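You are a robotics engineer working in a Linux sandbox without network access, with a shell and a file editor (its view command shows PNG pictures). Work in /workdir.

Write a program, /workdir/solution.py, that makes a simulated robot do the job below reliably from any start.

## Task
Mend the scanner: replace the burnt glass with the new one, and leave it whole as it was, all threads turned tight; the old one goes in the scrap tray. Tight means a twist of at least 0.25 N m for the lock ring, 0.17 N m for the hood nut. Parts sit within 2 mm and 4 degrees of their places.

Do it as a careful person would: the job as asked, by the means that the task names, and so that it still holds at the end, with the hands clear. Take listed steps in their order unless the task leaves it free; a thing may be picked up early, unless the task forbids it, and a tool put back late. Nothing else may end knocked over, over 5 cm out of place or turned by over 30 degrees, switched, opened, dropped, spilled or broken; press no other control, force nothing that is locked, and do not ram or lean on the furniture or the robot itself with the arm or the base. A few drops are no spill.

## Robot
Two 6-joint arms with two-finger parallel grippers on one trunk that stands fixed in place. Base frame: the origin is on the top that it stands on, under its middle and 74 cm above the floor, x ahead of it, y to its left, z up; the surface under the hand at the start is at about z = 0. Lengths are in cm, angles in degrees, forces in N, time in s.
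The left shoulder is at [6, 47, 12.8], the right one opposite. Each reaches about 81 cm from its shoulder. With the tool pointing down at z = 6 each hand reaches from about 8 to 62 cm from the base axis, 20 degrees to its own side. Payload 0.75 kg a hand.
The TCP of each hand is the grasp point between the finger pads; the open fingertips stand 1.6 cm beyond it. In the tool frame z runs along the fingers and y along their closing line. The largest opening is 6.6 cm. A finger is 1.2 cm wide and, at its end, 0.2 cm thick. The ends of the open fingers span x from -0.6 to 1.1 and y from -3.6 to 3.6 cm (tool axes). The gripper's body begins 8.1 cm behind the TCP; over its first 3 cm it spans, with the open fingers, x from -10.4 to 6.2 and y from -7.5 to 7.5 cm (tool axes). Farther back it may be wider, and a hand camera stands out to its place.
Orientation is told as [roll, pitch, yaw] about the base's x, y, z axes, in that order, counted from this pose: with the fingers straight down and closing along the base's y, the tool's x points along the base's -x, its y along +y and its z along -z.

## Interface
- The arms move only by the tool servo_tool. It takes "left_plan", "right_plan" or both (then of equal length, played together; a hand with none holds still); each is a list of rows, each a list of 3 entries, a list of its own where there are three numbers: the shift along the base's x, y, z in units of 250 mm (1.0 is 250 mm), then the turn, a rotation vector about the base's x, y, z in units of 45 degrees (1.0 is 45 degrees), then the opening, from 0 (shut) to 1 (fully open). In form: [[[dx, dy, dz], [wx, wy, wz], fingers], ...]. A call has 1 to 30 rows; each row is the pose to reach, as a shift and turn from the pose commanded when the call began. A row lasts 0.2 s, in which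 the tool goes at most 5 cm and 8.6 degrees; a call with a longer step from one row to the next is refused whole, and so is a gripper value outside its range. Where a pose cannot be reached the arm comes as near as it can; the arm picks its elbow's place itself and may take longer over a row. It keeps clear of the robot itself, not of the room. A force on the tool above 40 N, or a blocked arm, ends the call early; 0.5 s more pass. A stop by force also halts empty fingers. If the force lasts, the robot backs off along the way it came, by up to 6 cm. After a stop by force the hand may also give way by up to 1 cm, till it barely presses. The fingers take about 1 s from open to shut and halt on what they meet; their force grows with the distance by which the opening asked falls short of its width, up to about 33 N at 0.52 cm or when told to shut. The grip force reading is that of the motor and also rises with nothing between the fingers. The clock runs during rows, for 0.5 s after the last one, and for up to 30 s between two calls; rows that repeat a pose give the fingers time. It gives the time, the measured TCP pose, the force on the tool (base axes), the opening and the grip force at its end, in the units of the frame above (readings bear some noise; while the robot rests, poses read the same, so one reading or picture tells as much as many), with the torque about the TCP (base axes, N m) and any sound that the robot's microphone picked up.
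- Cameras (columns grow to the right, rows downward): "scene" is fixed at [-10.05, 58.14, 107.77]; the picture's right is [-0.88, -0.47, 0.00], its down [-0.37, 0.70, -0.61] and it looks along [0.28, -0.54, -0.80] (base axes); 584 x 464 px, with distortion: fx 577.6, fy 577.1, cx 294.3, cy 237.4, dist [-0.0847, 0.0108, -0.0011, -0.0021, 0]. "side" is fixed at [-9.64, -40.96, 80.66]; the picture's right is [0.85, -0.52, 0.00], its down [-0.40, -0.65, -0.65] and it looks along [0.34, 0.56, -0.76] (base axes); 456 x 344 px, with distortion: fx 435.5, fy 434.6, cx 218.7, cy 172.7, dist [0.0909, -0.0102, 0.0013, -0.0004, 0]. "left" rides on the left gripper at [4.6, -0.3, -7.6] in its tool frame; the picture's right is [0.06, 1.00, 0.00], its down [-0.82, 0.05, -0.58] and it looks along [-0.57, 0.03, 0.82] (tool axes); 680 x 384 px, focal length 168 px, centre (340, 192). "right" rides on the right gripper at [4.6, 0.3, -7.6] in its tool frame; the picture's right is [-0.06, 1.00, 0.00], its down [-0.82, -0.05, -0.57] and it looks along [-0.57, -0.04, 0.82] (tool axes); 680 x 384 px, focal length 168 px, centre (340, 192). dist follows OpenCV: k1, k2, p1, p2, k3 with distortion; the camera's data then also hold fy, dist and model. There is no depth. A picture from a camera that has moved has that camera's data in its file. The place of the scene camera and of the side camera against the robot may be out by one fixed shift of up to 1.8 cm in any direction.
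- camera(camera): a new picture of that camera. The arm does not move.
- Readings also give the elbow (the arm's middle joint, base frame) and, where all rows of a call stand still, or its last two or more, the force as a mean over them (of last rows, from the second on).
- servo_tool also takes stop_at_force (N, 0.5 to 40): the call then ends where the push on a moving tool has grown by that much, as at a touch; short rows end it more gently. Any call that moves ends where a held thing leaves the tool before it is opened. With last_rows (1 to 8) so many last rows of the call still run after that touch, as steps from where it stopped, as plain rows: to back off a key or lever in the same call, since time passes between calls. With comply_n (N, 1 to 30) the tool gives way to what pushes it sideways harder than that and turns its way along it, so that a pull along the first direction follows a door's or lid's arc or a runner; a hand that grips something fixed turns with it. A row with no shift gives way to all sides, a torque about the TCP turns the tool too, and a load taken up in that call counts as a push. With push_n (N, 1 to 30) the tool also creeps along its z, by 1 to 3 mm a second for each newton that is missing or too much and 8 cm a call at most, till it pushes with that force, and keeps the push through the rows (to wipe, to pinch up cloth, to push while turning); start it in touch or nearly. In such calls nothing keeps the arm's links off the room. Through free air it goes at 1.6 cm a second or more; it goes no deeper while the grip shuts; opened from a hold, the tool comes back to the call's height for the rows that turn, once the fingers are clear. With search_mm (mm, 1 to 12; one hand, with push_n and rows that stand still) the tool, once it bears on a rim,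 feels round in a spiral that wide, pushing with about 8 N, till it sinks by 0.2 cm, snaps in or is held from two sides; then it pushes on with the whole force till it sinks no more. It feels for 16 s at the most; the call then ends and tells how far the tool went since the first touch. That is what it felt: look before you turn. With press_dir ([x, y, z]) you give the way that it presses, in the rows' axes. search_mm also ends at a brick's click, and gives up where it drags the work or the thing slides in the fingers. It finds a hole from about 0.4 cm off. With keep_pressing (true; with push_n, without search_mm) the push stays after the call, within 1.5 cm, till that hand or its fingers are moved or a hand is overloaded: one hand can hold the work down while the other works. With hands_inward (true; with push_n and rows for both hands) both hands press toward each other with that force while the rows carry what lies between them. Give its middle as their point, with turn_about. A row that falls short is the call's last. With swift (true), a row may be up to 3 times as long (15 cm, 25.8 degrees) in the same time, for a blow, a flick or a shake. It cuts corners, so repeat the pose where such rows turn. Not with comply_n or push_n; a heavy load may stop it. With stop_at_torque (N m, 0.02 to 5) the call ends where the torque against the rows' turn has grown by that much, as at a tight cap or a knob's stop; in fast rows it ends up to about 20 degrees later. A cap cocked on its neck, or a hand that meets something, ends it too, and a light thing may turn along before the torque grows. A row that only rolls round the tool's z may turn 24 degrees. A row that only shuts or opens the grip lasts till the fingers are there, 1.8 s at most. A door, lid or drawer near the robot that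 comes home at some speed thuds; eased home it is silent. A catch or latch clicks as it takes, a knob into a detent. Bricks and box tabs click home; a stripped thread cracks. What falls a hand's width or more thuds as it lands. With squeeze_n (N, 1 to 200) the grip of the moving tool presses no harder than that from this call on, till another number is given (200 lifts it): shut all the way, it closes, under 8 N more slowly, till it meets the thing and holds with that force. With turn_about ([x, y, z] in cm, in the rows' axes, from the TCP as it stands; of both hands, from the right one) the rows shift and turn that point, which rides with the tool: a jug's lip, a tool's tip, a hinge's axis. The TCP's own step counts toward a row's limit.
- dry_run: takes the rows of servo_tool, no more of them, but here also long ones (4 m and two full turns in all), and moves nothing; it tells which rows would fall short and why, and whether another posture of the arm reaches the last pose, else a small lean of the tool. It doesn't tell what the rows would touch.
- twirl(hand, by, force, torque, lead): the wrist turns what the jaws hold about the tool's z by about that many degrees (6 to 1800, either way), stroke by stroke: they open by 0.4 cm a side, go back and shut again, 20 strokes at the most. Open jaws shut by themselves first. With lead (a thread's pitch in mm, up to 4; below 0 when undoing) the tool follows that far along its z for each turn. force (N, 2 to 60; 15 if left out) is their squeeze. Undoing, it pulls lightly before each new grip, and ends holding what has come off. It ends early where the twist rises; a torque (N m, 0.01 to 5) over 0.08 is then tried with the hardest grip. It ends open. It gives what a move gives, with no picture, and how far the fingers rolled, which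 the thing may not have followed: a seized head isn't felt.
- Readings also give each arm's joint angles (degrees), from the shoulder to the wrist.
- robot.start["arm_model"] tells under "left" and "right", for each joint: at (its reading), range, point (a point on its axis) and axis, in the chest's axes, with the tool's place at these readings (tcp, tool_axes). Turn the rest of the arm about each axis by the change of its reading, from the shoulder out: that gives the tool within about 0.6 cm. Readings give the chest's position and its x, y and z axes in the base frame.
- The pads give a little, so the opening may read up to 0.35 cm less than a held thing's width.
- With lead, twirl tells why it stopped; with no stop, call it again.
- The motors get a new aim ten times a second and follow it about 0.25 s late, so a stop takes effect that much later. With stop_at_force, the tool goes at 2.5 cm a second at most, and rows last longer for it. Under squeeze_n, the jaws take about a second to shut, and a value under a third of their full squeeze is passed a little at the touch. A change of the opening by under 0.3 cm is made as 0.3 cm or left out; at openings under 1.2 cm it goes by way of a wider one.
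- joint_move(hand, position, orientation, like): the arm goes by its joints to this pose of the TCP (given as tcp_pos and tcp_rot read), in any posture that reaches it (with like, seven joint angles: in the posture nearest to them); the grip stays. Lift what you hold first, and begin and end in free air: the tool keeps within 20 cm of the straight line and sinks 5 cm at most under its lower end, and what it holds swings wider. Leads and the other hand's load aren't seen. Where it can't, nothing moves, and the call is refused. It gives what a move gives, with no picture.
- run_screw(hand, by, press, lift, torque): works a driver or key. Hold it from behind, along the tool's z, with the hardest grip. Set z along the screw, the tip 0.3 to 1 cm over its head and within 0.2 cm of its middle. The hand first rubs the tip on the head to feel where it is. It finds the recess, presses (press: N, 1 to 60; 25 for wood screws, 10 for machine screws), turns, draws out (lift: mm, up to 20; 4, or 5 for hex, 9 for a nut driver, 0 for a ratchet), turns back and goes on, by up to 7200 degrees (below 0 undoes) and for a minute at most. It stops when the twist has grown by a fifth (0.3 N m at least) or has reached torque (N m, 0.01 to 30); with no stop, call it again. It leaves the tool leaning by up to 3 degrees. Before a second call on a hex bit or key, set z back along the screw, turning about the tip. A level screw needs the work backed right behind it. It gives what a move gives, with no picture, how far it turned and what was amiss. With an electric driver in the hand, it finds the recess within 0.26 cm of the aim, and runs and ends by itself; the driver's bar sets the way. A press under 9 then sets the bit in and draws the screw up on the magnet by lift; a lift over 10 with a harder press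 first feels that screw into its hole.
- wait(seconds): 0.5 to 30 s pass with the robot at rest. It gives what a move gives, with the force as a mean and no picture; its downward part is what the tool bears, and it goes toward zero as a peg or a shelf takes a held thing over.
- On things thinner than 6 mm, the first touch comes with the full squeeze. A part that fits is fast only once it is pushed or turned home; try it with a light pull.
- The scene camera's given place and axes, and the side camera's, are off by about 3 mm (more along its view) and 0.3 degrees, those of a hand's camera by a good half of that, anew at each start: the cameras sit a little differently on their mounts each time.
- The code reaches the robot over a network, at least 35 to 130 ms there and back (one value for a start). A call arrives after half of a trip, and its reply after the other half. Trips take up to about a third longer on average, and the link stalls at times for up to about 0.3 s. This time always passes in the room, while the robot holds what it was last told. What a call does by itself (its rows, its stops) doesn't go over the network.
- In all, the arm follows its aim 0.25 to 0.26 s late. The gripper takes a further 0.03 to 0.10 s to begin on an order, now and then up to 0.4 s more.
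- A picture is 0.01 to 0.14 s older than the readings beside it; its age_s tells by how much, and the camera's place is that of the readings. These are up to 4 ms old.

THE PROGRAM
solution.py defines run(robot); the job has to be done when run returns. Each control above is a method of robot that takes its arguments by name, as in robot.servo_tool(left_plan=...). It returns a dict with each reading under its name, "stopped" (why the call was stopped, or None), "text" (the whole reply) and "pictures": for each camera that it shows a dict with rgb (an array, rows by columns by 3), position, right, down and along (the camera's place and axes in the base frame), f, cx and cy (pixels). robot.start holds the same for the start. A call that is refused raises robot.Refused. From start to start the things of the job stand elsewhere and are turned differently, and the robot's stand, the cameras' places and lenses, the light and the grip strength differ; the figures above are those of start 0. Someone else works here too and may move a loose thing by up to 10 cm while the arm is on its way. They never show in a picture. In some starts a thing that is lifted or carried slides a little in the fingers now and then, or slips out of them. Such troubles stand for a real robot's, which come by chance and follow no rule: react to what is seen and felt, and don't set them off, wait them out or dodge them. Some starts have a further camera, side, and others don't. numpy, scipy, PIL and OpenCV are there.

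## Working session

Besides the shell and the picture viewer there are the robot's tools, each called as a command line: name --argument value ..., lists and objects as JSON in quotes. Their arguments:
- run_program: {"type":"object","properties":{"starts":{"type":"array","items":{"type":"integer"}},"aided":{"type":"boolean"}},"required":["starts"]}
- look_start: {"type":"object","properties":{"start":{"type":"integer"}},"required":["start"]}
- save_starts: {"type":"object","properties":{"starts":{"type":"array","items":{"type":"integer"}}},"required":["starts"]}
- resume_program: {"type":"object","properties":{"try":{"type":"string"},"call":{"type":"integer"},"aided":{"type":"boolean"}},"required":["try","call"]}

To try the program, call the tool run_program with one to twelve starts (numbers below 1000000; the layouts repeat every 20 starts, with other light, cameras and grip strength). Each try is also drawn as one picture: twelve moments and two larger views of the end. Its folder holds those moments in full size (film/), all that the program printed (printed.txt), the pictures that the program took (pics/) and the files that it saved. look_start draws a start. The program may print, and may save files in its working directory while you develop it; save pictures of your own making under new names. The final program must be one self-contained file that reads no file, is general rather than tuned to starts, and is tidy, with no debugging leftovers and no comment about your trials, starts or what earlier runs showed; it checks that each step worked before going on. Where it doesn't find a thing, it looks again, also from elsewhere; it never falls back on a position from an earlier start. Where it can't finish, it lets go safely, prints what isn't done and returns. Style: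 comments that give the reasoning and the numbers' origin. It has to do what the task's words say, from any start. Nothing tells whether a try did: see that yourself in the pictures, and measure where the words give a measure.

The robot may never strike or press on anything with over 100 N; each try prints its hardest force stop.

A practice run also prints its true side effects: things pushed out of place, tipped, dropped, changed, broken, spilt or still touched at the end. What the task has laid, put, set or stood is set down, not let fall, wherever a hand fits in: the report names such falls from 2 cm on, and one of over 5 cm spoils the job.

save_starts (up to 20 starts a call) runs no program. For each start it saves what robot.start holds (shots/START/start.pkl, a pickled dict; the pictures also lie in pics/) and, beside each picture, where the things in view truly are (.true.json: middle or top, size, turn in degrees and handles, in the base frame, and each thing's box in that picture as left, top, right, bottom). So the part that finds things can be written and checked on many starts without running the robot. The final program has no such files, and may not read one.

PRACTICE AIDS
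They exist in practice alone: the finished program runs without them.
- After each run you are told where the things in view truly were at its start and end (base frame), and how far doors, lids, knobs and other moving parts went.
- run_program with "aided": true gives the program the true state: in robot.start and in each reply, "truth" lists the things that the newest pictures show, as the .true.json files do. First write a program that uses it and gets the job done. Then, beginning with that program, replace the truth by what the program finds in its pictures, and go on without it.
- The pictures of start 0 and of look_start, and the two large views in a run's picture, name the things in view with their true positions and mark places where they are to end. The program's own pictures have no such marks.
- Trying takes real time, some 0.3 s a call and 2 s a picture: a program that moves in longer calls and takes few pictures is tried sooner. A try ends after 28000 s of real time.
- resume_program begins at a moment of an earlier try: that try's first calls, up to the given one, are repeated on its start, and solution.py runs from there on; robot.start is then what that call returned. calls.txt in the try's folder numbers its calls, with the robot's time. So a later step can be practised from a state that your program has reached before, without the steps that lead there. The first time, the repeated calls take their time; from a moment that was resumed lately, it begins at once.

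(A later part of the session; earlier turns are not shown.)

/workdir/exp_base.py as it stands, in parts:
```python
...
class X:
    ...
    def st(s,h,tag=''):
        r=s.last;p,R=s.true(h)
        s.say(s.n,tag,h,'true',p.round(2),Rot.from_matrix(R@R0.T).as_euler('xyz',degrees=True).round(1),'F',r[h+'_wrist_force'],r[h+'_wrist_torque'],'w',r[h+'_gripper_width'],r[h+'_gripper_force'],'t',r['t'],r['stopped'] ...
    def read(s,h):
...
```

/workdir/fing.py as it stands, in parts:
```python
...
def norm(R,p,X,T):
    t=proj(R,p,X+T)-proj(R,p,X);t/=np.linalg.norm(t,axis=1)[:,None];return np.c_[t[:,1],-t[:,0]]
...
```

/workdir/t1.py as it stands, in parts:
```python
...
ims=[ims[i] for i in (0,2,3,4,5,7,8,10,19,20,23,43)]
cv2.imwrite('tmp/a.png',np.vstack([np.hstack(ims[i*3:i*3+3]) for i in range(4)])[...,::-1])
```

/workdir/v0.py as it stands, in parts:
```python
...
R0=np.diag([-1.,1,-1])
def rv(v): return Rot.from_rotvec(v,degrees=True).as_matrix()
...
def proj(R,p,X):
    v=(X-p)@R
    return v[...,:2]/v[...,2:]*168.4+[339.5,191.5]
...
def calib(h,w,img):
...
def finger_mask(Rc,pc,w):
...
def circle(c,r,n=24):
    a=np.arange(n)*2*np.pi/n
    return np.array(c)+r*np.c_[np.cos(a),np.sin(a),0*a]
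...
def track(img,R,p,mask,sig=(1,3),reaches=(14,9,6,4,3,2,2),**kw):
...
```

```bash
cd /workdir; cat > kin.py <<'EOF'
from v0 import *
IDX=[0,1,3,4,5,6]
class Kin:
    def __init__(s,m):
        s.at=np.array(m['at'])[IDX];s.pt=np.array(m['point'])[IDX]+[0,0,12.8];s.ax=np.array(m['axis'])[IDX];s.ax/=np.linalg.norm(s.ax,axis=1)[:,None]
        s.tcp=np.array(m['tcp'])+[0,0,12.8];u,_,vt=np.linalg.svd(np.array(m['tool_axes']).T);s.R=u@vt
    def fk(s,q):
        R=np.eye(3);t=np.zeros(3);A=[];P=[]
        for a,p,d in zip(s.ax,s.pt,q-s.at):
            A.append(R@a);P.append(R@p+t);r=cv2.Rodrigues(a*np.radians(d))[0];t=t+R@(p-r@p);R=R@r
        p=R@s.tcp+t;A=np.array(A);P=np.array(P)
        return p,R@s.R,np.vstack([np.radians(np.cross(A,p-P)).T,A.T]),A,P
    def ik(s,p,R,q):
        q=np.array(q,float)
        for i in range(10):
            p0,r0,J,*_=s.fk(q);e=np.r_[p-p0,Rot.from_matrix(R@r0.T).as_rotvec(degrees=True)]
            q=q+np.linalg.solve(J,e)
            if abs(e).max()<1e-4:break
        return q
def rd(r,h): return np.array(r[h+'_tcp_pos']),Rot.from_euler('xyz',r[h+'_tcp_rot'],degrees=True).as_matrix()@R0,np.array(r[h+'_joint angles'])[IDX]
EOF
cat > t2.py <<'EOF'
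from kin import *
import pickle
np.set_printoptions(precision=2,suppress=True,linewidth=160)
def plot(panels,cols,fn,sz=300):
    W=np.full((sz*(-(-len(panels)//cols)),sz*cols,3),255,np.uint8)
    for k,(title,xs,ys,xl,yl) in enumerate(panels):
        ox,oy=(k%cols)*sz,(k//cols)*sz
        cv2.line(W,(ox+sz//2,oy),(ox+sz//2,oy+sz),(200,200,200));cv2.line(W,(ox,oy+sz//2),(ox+sz,oy+sz//2),(200,200,200));cv2.rectangle(W,(ox,oy),(ox+sz,oy+sz),(0,0,0))
        for a,b in zip(xs,ys): cv2.circle(W,(int(ox+sz/2*(1+np.clip(a/xl,-.98,.98))),int(oy+sz/2*(1-np.clip(b/yl,-.98,.98)))),2,(200,0,0),-1)
        cv2.putText(W,f'{title} x{xl} y{yl}',(ox+3,oy+14),0,.45,(0,0,0))
    cv2.imwrite(fn,W)
if __name__=='__main__':
  pan=[]
  for s in(4,8):
    am,c,rec=pickle.load(open(f'runs/007_start{s}/rec.pkl','rb'))
    for h in('left','right'):
        K=Kin(am[h]);Q=[];C=[];E=[];T=[]
        for hh,p,R,r,pic in rec:
            if hh!=h:continue
            pr,Rr,q=rd(r,h);q2=K.ik(pr,Rr,q);E.append(q2-q);Q.append(q2);C.append(K.ik(p,R,q))
            J=K.fk(q2)[2];T.append(np.degrees(J[:3].T@r[h+'_wrist_force'])/100+J[3:].T@r[h+'_wrist_torque'])
        Q,C,E,T=map(np.array,(Q,C,E,T));print(s,h,'ik-q',E.mean(0),E.std(0))
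        print('  kp Nm/deg',np.array([np.polyfit((C-Q)[:,j],T[:,j],1) for j in range(6)]).T.round(3).tolist())
        for j in range(6): pan.append((f'{s}{h} j{j}',np.diff(Q[:,j]),(C-Q)[1:,j],3,1.5))
  plot(pan,6,'tmp/a.png')
EOF
python3 t2.py
```

```text
4 left ik-q [ 0.   -0.01  0.02 -0.   -0.    0.01] [0.04 0.1  0.19 0.04 0.11 0.04]
  kp Nm/deg [[-0.083, -0.001, -0.002, -0.003, 0.005, 0.0], [-0.009, 0.093, -0.192, -0.005, -0.195, -0.002]]
4 right ik-q [ 0.    0.   -0.02 -0.    0.01  0.  ] [0.03 0.07 0.13 0.04 0.08 0.05]
  kp Nm/deg [[0.008, 0.0, -0.0, 0.001, -0.0, -0.0], [-0.003, 0.163, 0.065, 0.002, -0.006, -0.004]]
8 left ik-q [-0.   -0.01  0.   -0.   -0.    0.  ] [0.03 0.05 0.06 0.04 0.06 0.04]
  kp Nm/deg [[-0.065, 0.079, -0.062, -0.118, -0.04, -0.024], [-0.014, 0.228, -0.177, -0.014, -0.157, -0.004]]
8 right ik-q [ 0.01  0.01 -0.02 -0.    0.02 -0.  ] [0.03 0.16 0.3  0.04 0.16 0.05]
  kp Nm/deg [[-0.048, 0.07, -0.061, -0.047, 0.033, -0.002], [0.007, 0.188, -0.042, -0.003, -0.023, -0.006]]
```

View /workdir/tmp/a.png

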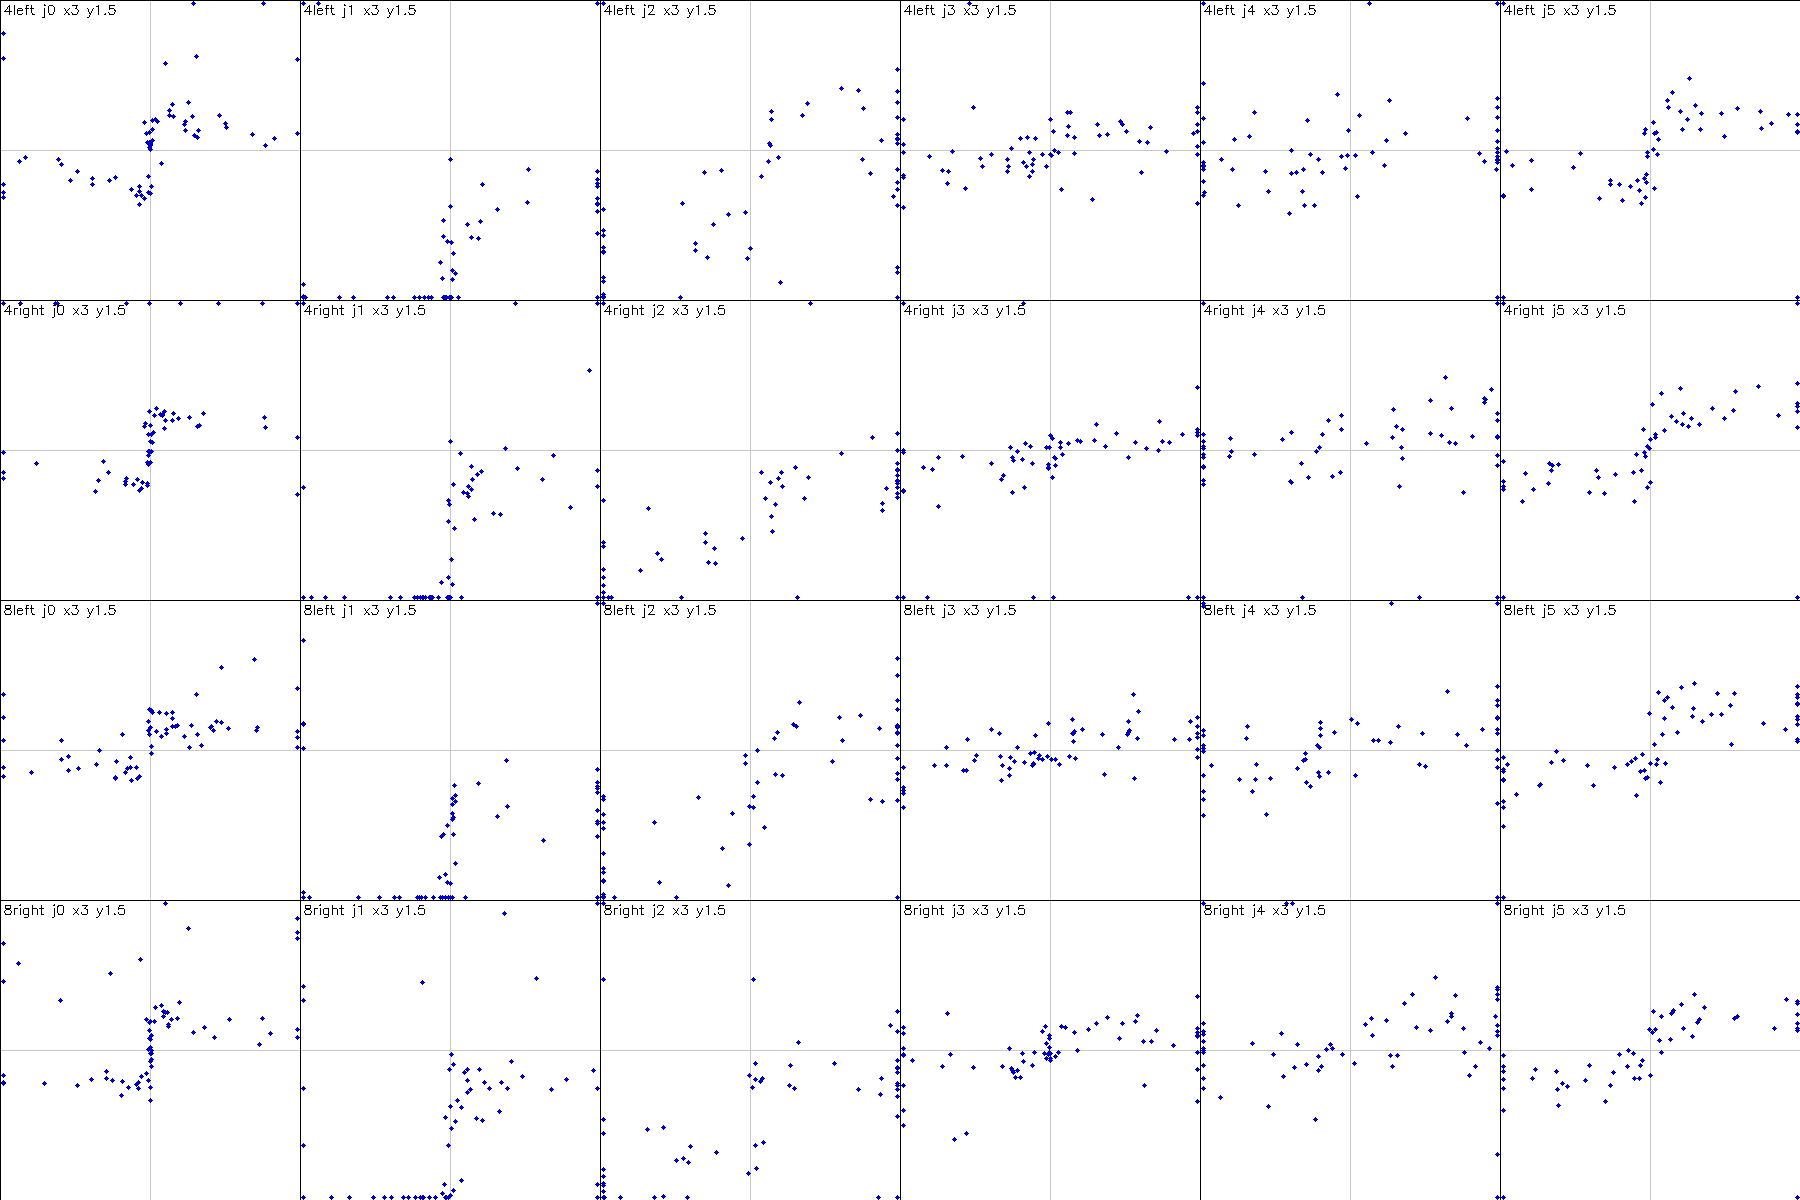

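```bash
cd /workdir; cat > t3.py <<'EOF'
from kin import *
import pickle
np.set_printoptions(precision=2,suppress=True,linewidth=200,floatmode='fixed',sign=' ')
for s,h in((8,'left'),):
    am,c,rec=pickle.load(open(f'runs/007_start{s}/rec.pkl','rb'))
    K=Kin(am[h]);q0=None
    for k,(hh,p,R,r,pic) in enumerate(rec):
        if hh!=h:continue
        pr,Rr,q=rd(r,h);q2=K.ik(pr,Rr,q);C=K.ik(p,R,q)
        J=K.fk(q2)[2];T=np.degrees(J[:3].T@r[h+'_wrist_force'])/100+J[3:].T@r[h+'_wrist_torque']
        if k<28 or k>48: print(k,'dq',q2-(q2 if q0 is None else q0),'c-q',C-q2,'T',T[:3],r['stopped'] or '',[l for l in r['text'].split('\n') if not l.startswith(('left','right','chest','t:'))] or '');q0=q2
EOF
python3 t3.py
```

```text
0 dq [ 0.00  0.00  0.00  0.00  0.00  0.00] c-q [-0.21 -0.26 -0.35 -0.05  0.08  0.49] T [-0.07 -0.39 -0.58]  
1 dq [-0.28  0.06  0.65  0.39 -0.60  0.24] c-q [-0.18 -0.84 -0.25 -0.07  0.15  0.16] T [-0.04 -0.61 -0.60]  
2 dq [-0.03 -0.05  0.08 -0.34  0.81  0.45] c-q [ 0.29 -0.75 -0.57 -0.14  0.08  0.42] T [-0.22  0.21  0.59]  
3 dq [ 1.04  1.15 -0.56 -0.31  0.57  0.31] c-q [ 0.04 -0.57 -0.99 -0.03  0.09 -0.13] T [-0.18  0.72  1.45]  
4 dq [-0.68 -0.06 -0.02  0.44 -0.42 -0.16] c-q [-0.27 -1.33 -0.56  0.17 -0.22 -0.04] T [ 0.22  0.89  0.48]  
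5 dq [ 0.95  0.05 -0.44  0.11 -0.32  0.86] c-q [ 0.15 -0.55 -1.35 -0.09  0.18  0.33] T [-0.13  0.17  1.03]  
6 dq [ -3.26   8.46 -13.88  -0.24   9.96  -1.73] c-q [ 0.09 -0.87 -0.64 -0.09 -0.18 -0.11] T [-0.19  0.85  1.63]  
7 dq [ 2.15 -7.08 12.45 -0.34 -9.13  0.29] c-q [ 0.23 -2.30  0.50 -0.13 -0.49  0.31] T [-0.13 -0.28 -1.47]  
8 dq [ 0.03 -0.16  0.15 -0.02  0.10  0.12] c-q [ 0.04 -1.66 -0.32  0.26 -0.26 -0.14] T [-0.05  0.86  0.34]  
9 dq [-1.78 -3.25  4.77  1.77 -3.01 -2.21] c-q [-0.10 -1.98  0.05  0.38  0.02 -0.35] T [-0.08 -0.21 -1.33]  
10 dq [ 1.44  1.14 -2.71 -1.67  1.95  1.69] c-q [ 0.27 -0.11 -1.80 -0.21  0.59  0.56] T [-0.28  1.08  1.76]  
11 dq [ 0.03  0.05  1.66  0.47 -1.88  0.14] c-q [-0.03 -1.58 -0.12  0.08 -0.14 -0.09] T [ 0.06  0.06 -1.12]  
12 dq [-1.08 -0.09  2.40  1.74 -0.59 -1.12] c-q [-0.15 -1.24 -0.49  0.12  0.21 -0.36] T [ 0.26 -0.76 -1.52]  
13 dq [ 1.22  0.06 -2.95 -2.08  2.64  1.05] c-q [ 0.23 -0.69 -1.79 -0.16  0.21  0.29] T [-0.16  0.70  0.92]  
14 dq [ 0.33  0.10 -1.47 -0.98  0.46  0.09] c-q [ 0.36 -0.36 -1.53 -0.31  0.09  0.05] T [ 0.17  0.71  1.32]  
15 dq [-1.64 -0.22  2.65  1.56 -2.08  0.02] c-q [-0.21 -1.28 -0.51  0.28  0.11 -0.13] T [-0.18 -0.18 -1.36]  
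16 dq [ 0.83  0.11 -1.81 -0.15  1.45 -0.36] c-q [ 0.25 -0.52 -1.32 -0.10  0.16 -0.12] T [ 0.13  1.12  1.42]  
17 dq [ 0.46  0.05 -0.09 -0.82 -0.62  1.43] c-q [ 0.38 -0.64 -0.05 -0.18 -0.23  0.35] T [ 0.35 -1.21 -1.12]  
18 dq [ 0.55  0.00 -1.03 -1.46  3.07 -2.67] c-q [ 0.25 -1.84 -0.47 -0.06 -0.54 -0.44] T [-0.06  0.54  0.49]  
19 dq [-0.50  0.11  0.07  1.59 -1.67  1.61] c-q [-0.23 -0.46 -0.47  0.20 -0.64  0.44] T [-0.12  0.19  0.95]  
20 dq [-0.02  0.06  0.16 -0.52 -0.89  0.86] c-q [ 0.40 -0.68 -0.01 -0.12 -0.10  0.42] T [-0.31 -0.39 -0.43]  
21 dq [-2.94  6.86 -6.60  5.01  3.26 -4.56] c-q [ 0.10 -0.32 -1.23  0.17 -0.01 -0.30] T [ 0.26  0.71  1.54]  
22 dq [ 3.01 -6.05  6.49 -3.86 -3.32  3.88] c-q [ 0.19 -2.08  0.75 -0.43 -0.41  0.63] T [-0.03 -0.72 -1.66]  
23 dq [-0.00 -0.61  0.98 -0.40 -0.80 -0.12] c-q [ 0.15 -1.97  0.48 -0.03 -0.37 -0.21] T [ 0.09 -0.41 -1.41]  
24 dq [ 0.44  4.66 -6.63 -0.78  5.07  0.35] c-q [ 0.24 -0.37 -1.31 -0.08  0.21  0.52] T [-0.30  0.60  1.36]  
25 dq [-0.26 -2.82  3.92  0.64 -3.00 -0.18] c-q [-0.29 -2.46  0.91  0.21 -0.65 -0.21] T [ 0.22 -0.35 -1.47]  
26 dq [-0.38 -0.57  1.79  0.20 -2.21  0.63] c-q [-0.07 -2.17  0.33 -0.14 -0.29  0.63] T [ 0.15 -0.52 -1.65]  
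27 dq [ 0.52 -1.01  4.94  1.54 -2.77 -0.05] c-q [ 0.24 -2.12  0.24  0.15 -0.15 -0.28] T [-0.28 -0.16 -1.40]  
49 dq [-0.28  0.30 -4.66 -1.56  4.34 -0.22] c-q [ 0.21 -1.34 -0.72 -0.06 -0.14  0.35] T [-0.01  0.83  1.17]  
50 dq [-0.46 -0.14 -0.00  1.04  0.04 -0.71] c-q [-0.19 -0.84 -0.95  0.16  0.31 -0.17] T [-0.33  0.85  1.44]  
51 dq [ -2.37 -15.45  23.51  -0.99 -11.81  26.89] c-q [-0.23 -1.43 -0.30 -0.06  0.20  0.26] T [ 0.06 -0.11 -1.18]  
52 dq [  1.22  20.43 -31.87   3.94  10.29  20.34] c-q [ 0.24 -0.72 -0.78  0.24 -0.10  0.33] T [ 0.15  0.24  1.28]  
53 dq [  7.29   9.05 -13.93  -8.47  13.61  20.49] c-q [ 0.02 -0.38 -1.44 -0.18  0.50  0.10] T [ 0.04  0.62  1.26]  
54 dq [  -5.67    1.87   -3.07    7.36   -6.37 -175.85] c-q [-0.18 -0.91 -0.46  0.13 -0.26 -0.08] T [-0.05  1.21  1.70]  
55 dq [  1.33  -6.93   8.29  -1.17   2.16 119.23] c-q [ 0.29 -2.10 -0.09  0.21  0.16  0.53] T [-0.29 -0.12 -1.67]  
56 dq [ -3.26 -12.49  25.67   6.84 -11.40 -92.92] c-q [-0.27 -1.74 -0.23  0.33  0.14 -0.29] T [-0.29  0.33 -1.07]  
57 dq [  3.60  17.11 -35.67 -10.74  16.51   9.90] c-q [ 0.13 -0.73 -0.50 -0.41 -0.17  0.46] T [ 0.08  0.87  1.56]  
58 dq [  0.23 -10.37  23.13   2.48  -8.97  70.01] c-q [ 0.14 -2.11  0.17  0.10 -0.02  0.30] T [-0.02 -0.61 -1.60]  
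59 dq [ -0.66 -16.63  22.03   1.10 -12.60  53.42] c-q [-0.11 -1.85  0.16 -0.24  0.04  0.55] T [-0.18 -0.32 -1.56]  
60 dq [  0.45   9.28 -11.23  -6.38   6.70 -45.41] c-q [ 0.31 -0.43 -1.32 -0.37  0.31 -0.19] T [-0.41  1.02  1.78]  
61 dq [  2.09  24.80 -47.31  -1.65  24.43  -3.95] c-q [  0.91 -11.65  18.15   0.10 -12.06  -4.72] T [-0.44  0.34  0.68]  
62 dq [-10.63 -31.26  60.52   9.65 -27.39 -41.66] c-q [ 0.55  0.27 -4.19 -0.07  2.24 -0.31] T [ 0.20  0.05 -1.20]  
63 dq [ 10.28   9.96 -20.16  -5.63   8.67  -9.63] c-q [ 0.61  2.38 -6.68 -0.58  2.90 -0.57] T [-0.02  0.21  1.13]  
64 dq [ -5.86  -4.13  10.47   2.78 -16.43 -19.50] c-q [ 0.33  0.01 -3.63  0.10  1.43 -0.52] T [-0.16  0.59 -1.01]  
65 dq [ 1.43 -6.08  9.23  1.70  0.82 14.35] c-q [ 0.82  0.26 -3.65 -0.29  1.63  0.56] T [-0.06 -0.25 -1.44]  
66 dq [ -0.54  16.28 -29.56  -2.30   9.72 -67.97] c-q [ 0.15  2.43 -7.12 -0.16  2.72 -0.76] T [ 0.24  1.16  1.79]  
67 dq [  0.92  -6.87   7.31   0.51   5.23 122.39] c-q [ 0.56  1.09 -5.54 -0.08  2.96  0.46] T [ 0.31 -0.49 -1.53]  
```

```bash
cd /workdir; cat > t4.py <<'EOF'
from kin import *
import pickle
from scipy.optimize import least_squares
np.set_printoptions(precision=3,suppress=True,linewidth=200)
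def hole(img,uv,r):
    x,y=np.round(uv).astype(int);k=int(r*2.2+2)
    if not(k<x<680-k and k<y<384-k):return None
    for it in range(3):
        p=img[y-k:y+k+1,x-k:x+k+1];g=p[...,0]+p[...,1];Y,X=np.mgrid[y-k:y+k+1,x-k:x+k+1]
        d=np.hypot(X-uv[0],Y-uv[1]);ring=np.median(g[(d>r*1.5+.5)&(d<r*2+1)])
        w=np.clip((.8*ring-g)/(.4*ring),0,1)*(d<r*1.6+1.2)
        if w.sum()<2:return None
        uv=np.array([(w*X).sum(),(w*Y).sum()])/w.sum()
    return uv
views=[]
for s in(4,8,15):
    am,c,rec=pickle.load(open(f'runs/007_start{s}/rec.pkl','rb'))
    for h in('left','right'):
        K=Kin(am[h]);cal=None;dp=np.zeros(3);dR=np.eye(3);qp=None;dirn=np.zeros(6)
        for hh,p,R,r,pic in rec:
            if hh!=h:continue
            pt,Rt,q=rd(r,h);q=K.ik(pt,Rt,q)
            if qp is not None: dirn=np.clip(dirn+(q-qp)/.3,-1,1)
            qp=q
            if pic is None:continue
            img=pic['rgb'].astype(np.float32)
            cal=cal or calib(h,6.6,img);Rc,pc=cal;fm=finger_mask(Rc,pc,6.6)
            R1=dR@Rt;R,p,I=track(img,R1@Rc,pt+dp+R1@pc-c,fm)
            R2=R@Rc.T;p2=p+c-R2@pc
            if np.median(abs(I['res']))>.5: print('bad');continue
            if not dp.any(): dp=p2-pt;dR=R2@Rt.T
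            hs=[]
            for y in(-7,7):
                P=np.array([0,y,9.4]);u=proj(R,p,P)
                if cv2.dilate(fm,np.ones((15,15)))[int(np.clip(u[1],0,383)),int(np.clip(u[0],0,679))]:continue
                v=hole(img,u,.3*168/((P-p)@R)[2])
                if v is not None and np.linalg.norm(u-v)<3: hs.append((P,v))
            views.append(dict(s=s,h=h,K=K,q=q,dir=dirn.copy(),R=R,p=p,I=I,hs=hs,cal=cal,c=c,pt=pt,Rt=Rt))
print(len(views))
def model(v,m):
    X=v['I']['X'].copy();S=v['I']['S'];k=S%4
    X[k%2==0,1]=np.sign(X[k%2==0,1])*m[1];X[k%2==1,0]=np.sign(X[k%2==1,0])*m[0];X[:,2]=np.where(S>=4,m[2]-m[3],m[2])
    return X
def res(v,m,e):
    R=rv(e[3:])@v['R'];p=v['p']+e[:3];I=v['I']
    out=np.array([-p[1]-8.75,p[0]-4.5,p[1]-8.75,-p[0]-4.5])[I['S']%4]
    w=np.where((out>-.5)&(out<1.5),0.05,1)*np.sqrt(I['W']/4)
    r=(((proj(R,p,model(v,m))-I['uv'])*I['n']).sum(1)+m[4])*w/.4
    return np.r_[r,np.ravel([(proj(R,p,P)-u)/.15 for P,u in v['hs']])]
m=np.array([4.5,8.75,6.2,.5,0]);E=np.zeros((len(views),6))
for it in range(4):
    H=np.diag([1,1,1,1,1.]);g=np.zeros(5);bk=[]
    for v,e in zip(views,E):
        r=res(v,m,e);A=np.stack([(res(v,m+d,e)-r)/1e-4 for d in np.eye(5)*1e-4],1);B=np.stack([(res(v,m,e+d)-r)/1e-4 for d in np.eye(6)*1e-4],1)
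        w=1/np.sqrt(1+(r/2)**2);r=r*w;A=A*w[:,None];B=B*w[:,None]
        Bi=np.linalg.inv(B.T@B+np.diag([1,1,1,.1,.1,.1]));H=H+A.T@A-A.T@B@Bi@B.T@A;g+=A.T@r-A.T@B@Bi@B.T@r;bk.append((Bi,A,B,r));v['cov']=Bi
    dm=-np.linalg.solve(H,g);m+=dm
    for e,(Bi,A,B,r) in zip(E,bk): e-=Bi@B.T@(r+A@dm)
    print(m,np.sqrt(np.diag(np.linalg.inv(H))))
for v,e in zip(views,E):
    v['R']=rv(e[3:])@v['R'];v['p']=v['p']+e[:3];v['hres']=res(v,m,np.zeros(6))[len(v['I']['S']):]*.15
print('hole res',np.median(abs(np.concatenate([v['hres'] for v in views]))))
pickle.dump(views,open('tmp/views.pkl','wb'))
EOF
python3 t4.py; cat > t5.py <<'EOF'
from kin import *
import pickle
np.set_printoptions(precision=2,suppress=True,linewidth=200,floatmode='fixed',sign=' ')
views=pickle.load(open('tmp/views.pkl','rb'))
for s,h in((4,'left'),(8,'right')):
  for v in views:
    if (v['s'],v['h'])!=(s,h):continue
    Rc,pc=v['cal'];R2=v['R']@Rc.T;p2=v['p']+v['c']-R2@pc
    print(v['q'].round(),v['dir'].round().astype(int),p2-v['pt'],Rot.from_matrix(R2@v['Rt'].T).as_rotvec(degrees=True),np.sqrt(np.diag(v['cov']))[3:])
  print()
EOF
python3 t5.py
```

```text
192
[4.489 8.73  6.229 1.02  0.378] [0.01  0.011 0.013 0.11  0.101]
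[4.486 8.726 6.234 1.176 0.44 ] [0.008 0.009 0.011 0.068 0.083]
[4.486 8.726 6.232 1.253 0.459] [0.008 0.009 0.011 0.061 0.08 ]
[4.486 8.726 6.23  1.273 0.469] [0.008 0.009 0.011 0.06  0.08 ]
hole res 0.033029506197664205
[69.00 32.00 52.00 -0.00 97.00 69.00] [ 1  1  1 -1  1  1] [-0.35 -0.47 -0.02] [-1.13 -0.30  0.54] [ 0.30  0.21  0.15]
[ 67.00  44.00  32.00  -0.00 110.00  68.00] [-1  1 -1 -1  1 -1] [-0.23 -0.32 -0.02] [-1.67  0.15  0.17] [ 0.18  0.17  0.06]
[ 67.00  31.00  55.00   2.00  95.00  66.00] [-1 -1  1  1 -1 -1] [-0.24 -0.35  0.01] [-1.68  0.19  0.42] [ 0.19  0.17  0.07]
[ 67.00  32.00  56.00   2.00  95.00  67.00] [-1  1  1  1 -1 -1] [-0.30 -0.44 -0.02] [-1.41 -0.21  0.59] [ 0.25  0.19  0.13]
[ 67.00  33.00  53.00   1.00  96.00  68.00] [-1  1  1  1 -1  1] [-0.24 -0.38 -0.04] [-1.67  0.24  0.42] [ 0.18  0.17  0.06]
[69.00 32.00 52.00 -2.00 99.00 66.00] [ 1  0 -1 -1  1 -1] [-0.27 -0.45  0.07] [-1.41 -0.13  0.45] [ 0.27  0.20  0.13]
[  66.00   41.00   42.00    4.00  102.00   65.00] [-1  1 -1  1  1 -1] [-0.32 -0.39  0.00] [-1.51 -0.18  0.32] [ 0.16  0.19  0.06]
[ 69.00  38.00  45.00  -1.00 102.00  69.00] [ 1  1 -1 -1  1  1] [-0.28 -0.48 -0.05] [-1.12 -0.09  0.44] [ 0.27  0.20  0.13]
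[ 69.00  32.00  58.00   1.00  93.00  69.00] [ 0 -1  1  1 -1  0] [-0.36 -0.38 -0.00] [-1.77 -0.25  0.39] [ 0.94  1.02  0.53]
[ 69.00  28.00  61.00   2.00  91.00  71.00] [ 0 -1  1  1 -1  1] [-0.20 -0.39 -0.01] [-1.58  0.34  0.49] [ 1.03  1.13  0.55]
[  68.00   39.00   40.00    3.00  100.00   69.00] [-1  1 -1  1  1 -1] [-0.23 -0.37  0.04] [-1.56  0.15  0.28] [ 0.19  0.20  0.07]
[69.00 34.00 51.00 -0.00 96.00 66.00] [ 0 -1  1  1 -1 -1] [-0.28 -0.47  0.01] [-1.28 -0.02  0.55] [ 0.26  0.20  0.12]
[70.00 34.00 49.00 -1.00 99.00 66.00] [ 1  1 -1 -1  1 -1] [-0.25 -0.60 -0.05] [-0.91  0.10  0.57] [ 1.11  1.19  0.54]
[70.00 30.00 57.00 -1.00 95.00 70.00] [ 1 -1  1 -1 -1  1] [-0.21 -0.47 -0.01] [-1.26  0.25  0.58] [ 1.08  1.14  0.57]
[  69.00   36.00   45.00    2.00  101.00   67.00] [-1  1 -1  1  1 -1] [-0.29 -0.50 -0.04] [-1.16 -0.10  0.48] [ 0.29  0.21  0.14]
[ 69.00  33.00  54.00   0.00  96.00  68.00] [-1 -1  1  0 -1 -1] [-0.28 -0.42 -0.02] [-1.37 -0.02  0.45] [ 0.27  0.19  0.14]
[ 65.00  17.00  77.00   0.00  85.00  94.00] [-1 -1  1 -1 -1  1] [-0.24 -0.40  0.02] [-1.50  0.23  0.52] [ 0.15  0.15  0.06]
[  67.00   39.00   41.00    4.00   98.00  116.00] [ 1  1 -1  1  1  1] [-0.28 -0.41 -0.00] [-1.15 -0.02  0.40] [ 0.25  0.36  0.09]
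[ 74.00  49.00  25.00  -5.00 112.00 135.00] [ 1  1 -1 -1  1  1] [-0.26 -0.58 -0.58] [ 0.68 -1.03  1.03] [ 0.63  0.39  0.28]
[ 69.00  53.00  18.00   3.00 108.00 -35.00] [-1  1 -1  1 -1 -1] [-0.32 -0.52 -0.20] [-1.71  0.20  0.27] [ 0.26  0.22  0.16]
[  70.00   43.00   32.00    2.00  108.00   84.00] [ 1 -1  1 -1 -1  1] [-0.31 -0.63 -0.21] [-0.20 -0.35  1.09] [ 0.39  0.29  0.31]
[ 67.00  29.00  62.00   8.00  94.00 -10.00] [-1 -1  1  1 -1 -1] [-0.25 -0.39 -0.11] [-2.25  0.13  0.82] [ 0.14  0.17  0.06]
[ 71.00  51.00  16.00  -3.00 115.00  -0.00] [ 1  1 -1 -1  1  1] [-0.24 -0.57 -0.26] [-1.97 -0.12  0.16] [ 0.26  0.27  0.09]
[ 71.00  35.00  50.00  -0.00 101.00  70.00] [ 1 -1  1  1 -1  1] [-0.04 -0.31 -0.03] [-1.88  0.99  0.51] [ 0.38  0.40  0.10]
[  69.00   18.00   73.00    2.00   88.00  123.00] [-1 -1  1  1 -1  1] [-0.35 -0.49  0.05] [-1.07 -0.04  0.57] [ 0.16  0.17  0.09]
[70.00 28.00 61.00 -5.00 95.00 78.00] [ 1  1 -1 -1  1 -1] [-0.30 -0.43 -0.06] [-1.41 -0.10  0.46] [ 0.20  0.16  0.11]
[ 72.00  51.00  15.00  -7.00 118.00  74.00] [ 1  1 -1 -1  1 -1] [-0.29 -0.60 -0.13] [-0.67 -0.30  0.35] [ 0.25  0.23  0.13]
[ 61.00  20.00  77.00   3.00  91.00  32.00] [-1 -1  1  1 -1 -1] [-0.22 -0.44  0.06] [-1.24  0.39  1.27] [ 0.19  0.21  0.07]
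[72.00 28.00 60.00 -3.00 97.00 23.00] [ 1  1 -1 -1  1 -1] [-0.32 -0.28 -0.17] [-2.39 -0.29  0.09] [ 0.17  0.18  0.09]
[ 65.00  25.00  69.00   2.00  82.00   2.00] [-1 -1  1  1 -1 -1] [-0.35 -0.68  0.03] [-0.96 -0.48  1.06] [ 0.25  0.29  0.10]
[ 66.00  19.00  79.00   2.00  82.00  17.00] [ 1 -1  1  1  0  1] [-0.26 -0.41 -0.15] [-2.27 -0.14  0.46] [ 0.93  0.49  0.30]
[ 67.00  35.00  48.00   0.00  93.00 -50.00] [ 1  1 -1 -1  1 -1] [-0.34 -0.55 -0.20] [-1.93  0.24  0.45] [ 0.27  0.26  0.12]

[74.00 28.00 61.00 -0.00 91.00 73.00] [ 0 -1  1 -1 -1 -1] [-0.94  0.83  0.54] [ 4.24  1.62  2.29] [ 0.29  0.21  0.14]
[ 74.00  29.00  55.00   1.00  96.00  75.00] [ 1  1 -1  1  1  1] [-0.94  0.78  0.58] [ 4.37  1.65  2.36] [ 0.29  0.25  0.14]
[ 72.00  30.00  55.00   2.00  94.00  73.00] [-1  1 -1  1 -1 -1] [-0.88  0.83  0.57] [ 4.32  1.53  2.26] [ 0.22  0.22  0.10]
[ 74.00  30.00  57.00   1.00  95.00  72.00] [ 1  1 -1  1  1 -1] [-0.81  0.82  0.48] [ 4.25  2.25  1.96] [ 0.40  0.48  0.29]
[ 74.00  28.00  62.00   0.00  90.00  77.00] [ 1  1  1 -1 -1  1] [-1.00  0.90  0.54] [ 4.04  1.53  2.11] [ 1.10  1.14  0.56]
[ 75.00  25.00  65.00   1.00  90.00  73.00] [ 1 -1  1  1 -1  0] [-0.78  0.88  0.52] [ 4.38  2.21  2.20] [ 1.11  1.19  0.56]
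[75.00 26.00 62.00 -2.00 92.00 74.00] [ 1 -1  1 -1 -1 -1] [-0.89  0.98  0.43] [ 3.62  1.73  2.37] [ 0.28  0.26  0.09]
[74.00 27.00 63.00 -3.00 93.00 72.00] [-1 -1  1 -1 -1 -1] [-1.00  0.86  0.41] [ 4.16  1.59  2.36] [ 0.25  0.19  0.12]
[ 71.00  29.00  60.00   4.00  92.00  70.00] [-1  1  1  1 -1 -1] [-0.85  0.94  0.52] [ 4.08  1.51  1.91] [ 0.18  0.18  0.06]
[73.00 29.00 65.00 -0.00 91.00 78.00] [-1 -1  1 -1 -1  1] [-0.97  0.89  0.45] [ 4.16  1.64  1.96] [ 0.34  0.34  0.27]
[74.00 29.00 55.00 -0.00 98.00 76.00] [ 1 -1 -1 -1  1  1] [-0.88  0.80  0.52] [ 4.22  1.75  2.37] [ 0.29  0.20  0.13]
[ 73.00  29.00  59.00   0.00  95.00  73.00] [-1 -1  1  1  1  1] [-0.93  0.85  0.49] [ 4.24  1.68  2.30] [ 0.27  0.20  0.13]
[ 73.00  29.00  56.00   2.00  97.00  74.00] [-1  1 -1  1  1  1] [-0.94  0.87  0.51] [ 4.24  1.69  2.25] [ 0.43  0.42  0.27]
[76.00 29.00 61.00 -4.00 90.00 76.00] [ 1  1  1 -1 -1  1] [-0.88  0.96  0.45] [ 3.56  2.05  2.35] [ 0.73  0.85  0.10]
[ 73.00  28.00  57.00   1.00  98.00  75.00] [-1  1 -1  1  1  1] [-0.91  0.81  0.44] [ 4.24  1.82  2.31] [ 0.31  0.21  0.14]
[74.00 29.00 57.00 -3.00 97.00 77.00] [ 0  1 -1 -1  1  1] [-0.94  0.82  0.44] [ 4.14  1.73  2.50] [ 0.24  0.19  0.11]
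[ 76.00  44.00  32.00  -5.00 105.00  82.00] [ 1  1 -1 -1  1  1] [-0.95  0.86  0.36] [ 3.35  1.51  2.80] [ 0.18  0.20  0.10]
[  72.00   38.00   46.00    4.00   99.00  104.00] [-1 -1  1  1 -1  1] [-0.85  0.74  0.57] [ 4.79  2.01  2.63] [ 0.22  0.29  0.07]
[ 73.00  26.00  67.00   6.00  89.00  52.00] [ 1 -1  1  1 -1 -1] [-0.95  0.84  0.54] [ 4.91  1.26  2.26] [ 0.31  0.26  0.11]
[ 76.00  26.00  60.00   2.00  92.00 -11.00] [ 1  1 -1 -1  1 -1] [-1.17  0.80  0.52] [ 4.70  0.79  2.17] [ 0.34  0.32  0.12]
[  68.00   25.00   64.00    5.00   95.00  112.00] [-1 -1  1  1  1  1] [-0.79  0.89  0.47] [ 4.38  1.58  1.89] [ 0.17  0.16  0.06]
[ 74.00  40.00  37.00  -4.00 109.00  20.00] [ 1  1 -1 -1  1 -1] [-0.87  0.77  0.36] [ 4.38  2.19  2.76] [ 0.18  0.19  0.06]
[ 79.00  52.00  12.00  -6.00 117.00 -11.00] [ 1  1 -1 -1  1 -1] [-1.01  0.97  0.44] [ 3.75  1.31  2.58] [ 0.32  0.29  0.16]
[69.00 18.00 79.00 -3.00 88.00 13.00] [-1 -1  1  1 -1  1] [-0.94  0.89  0.14] [ 4.74  1.55  2.25] [ 0.15  0.20  0.09]
[68.00 20.00 73.00  4.00 87.00 -5.00] [-1  1 -1  1 -1 -1] [-0.94  0.79  0.43] [ 5.13  0.66  1.94] [ 0.14  0.16  0.06]
[ 76.00  34.00  51.00   0.00  89.00   2.00] [ 1  1 -1 -1  1  1] [-1.04  0.90  0.59] [ 4.03  0.92  1.96] [ 0.28  0.25  0.16]
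[ 77.00  35.00  47.00   0.00  94.00 -28.00] [ 1  1 -1 -1  1 -1] [-1.04  0.80  0.44] [ 4.52  1.31  2.42] [ 0.33  0.26  0.17]
[  74.00   22.00   70.00    6.00   88.00  113.00] [-1 -1  1  1 -1  1] [-0.95  1.03  0.61] [ 3.73  1.39  1.52] [ 0.22  0.19  0.10]
[ 78.00  39.00  38.00  -1.00 106.00 139.00] [ 1  1 -1 -1  1  1] [-0.98  0.94  0.21] [ 2.89  1.44  2.32] [ 0.40  0.29  0.16]
[ 76.00  31.00  56.00   3.00  92.00 -32.00] [-1 -1  1  1 -1 -1] [-0.95  0.89  0.45] [ 4.67  1.97  2.13] [ 0.28  0.23  0.12]
[ 76.00  31.00  59.00   1.00  91.00  84.00] [-1 -1  1 -1 -1  1] [-0.92  0.99  0.50] [ 3.57  1.58  2.06] [ 0.21  0.23  0.09]
[  72.00   36.00   45.00    3.00  100.00  121.00] [-1  1 -1  1  1  1] [-0.84  0.81  0.35] [ 4.06  1.57  2.49] [ 0.23  0.29  0.11]
```

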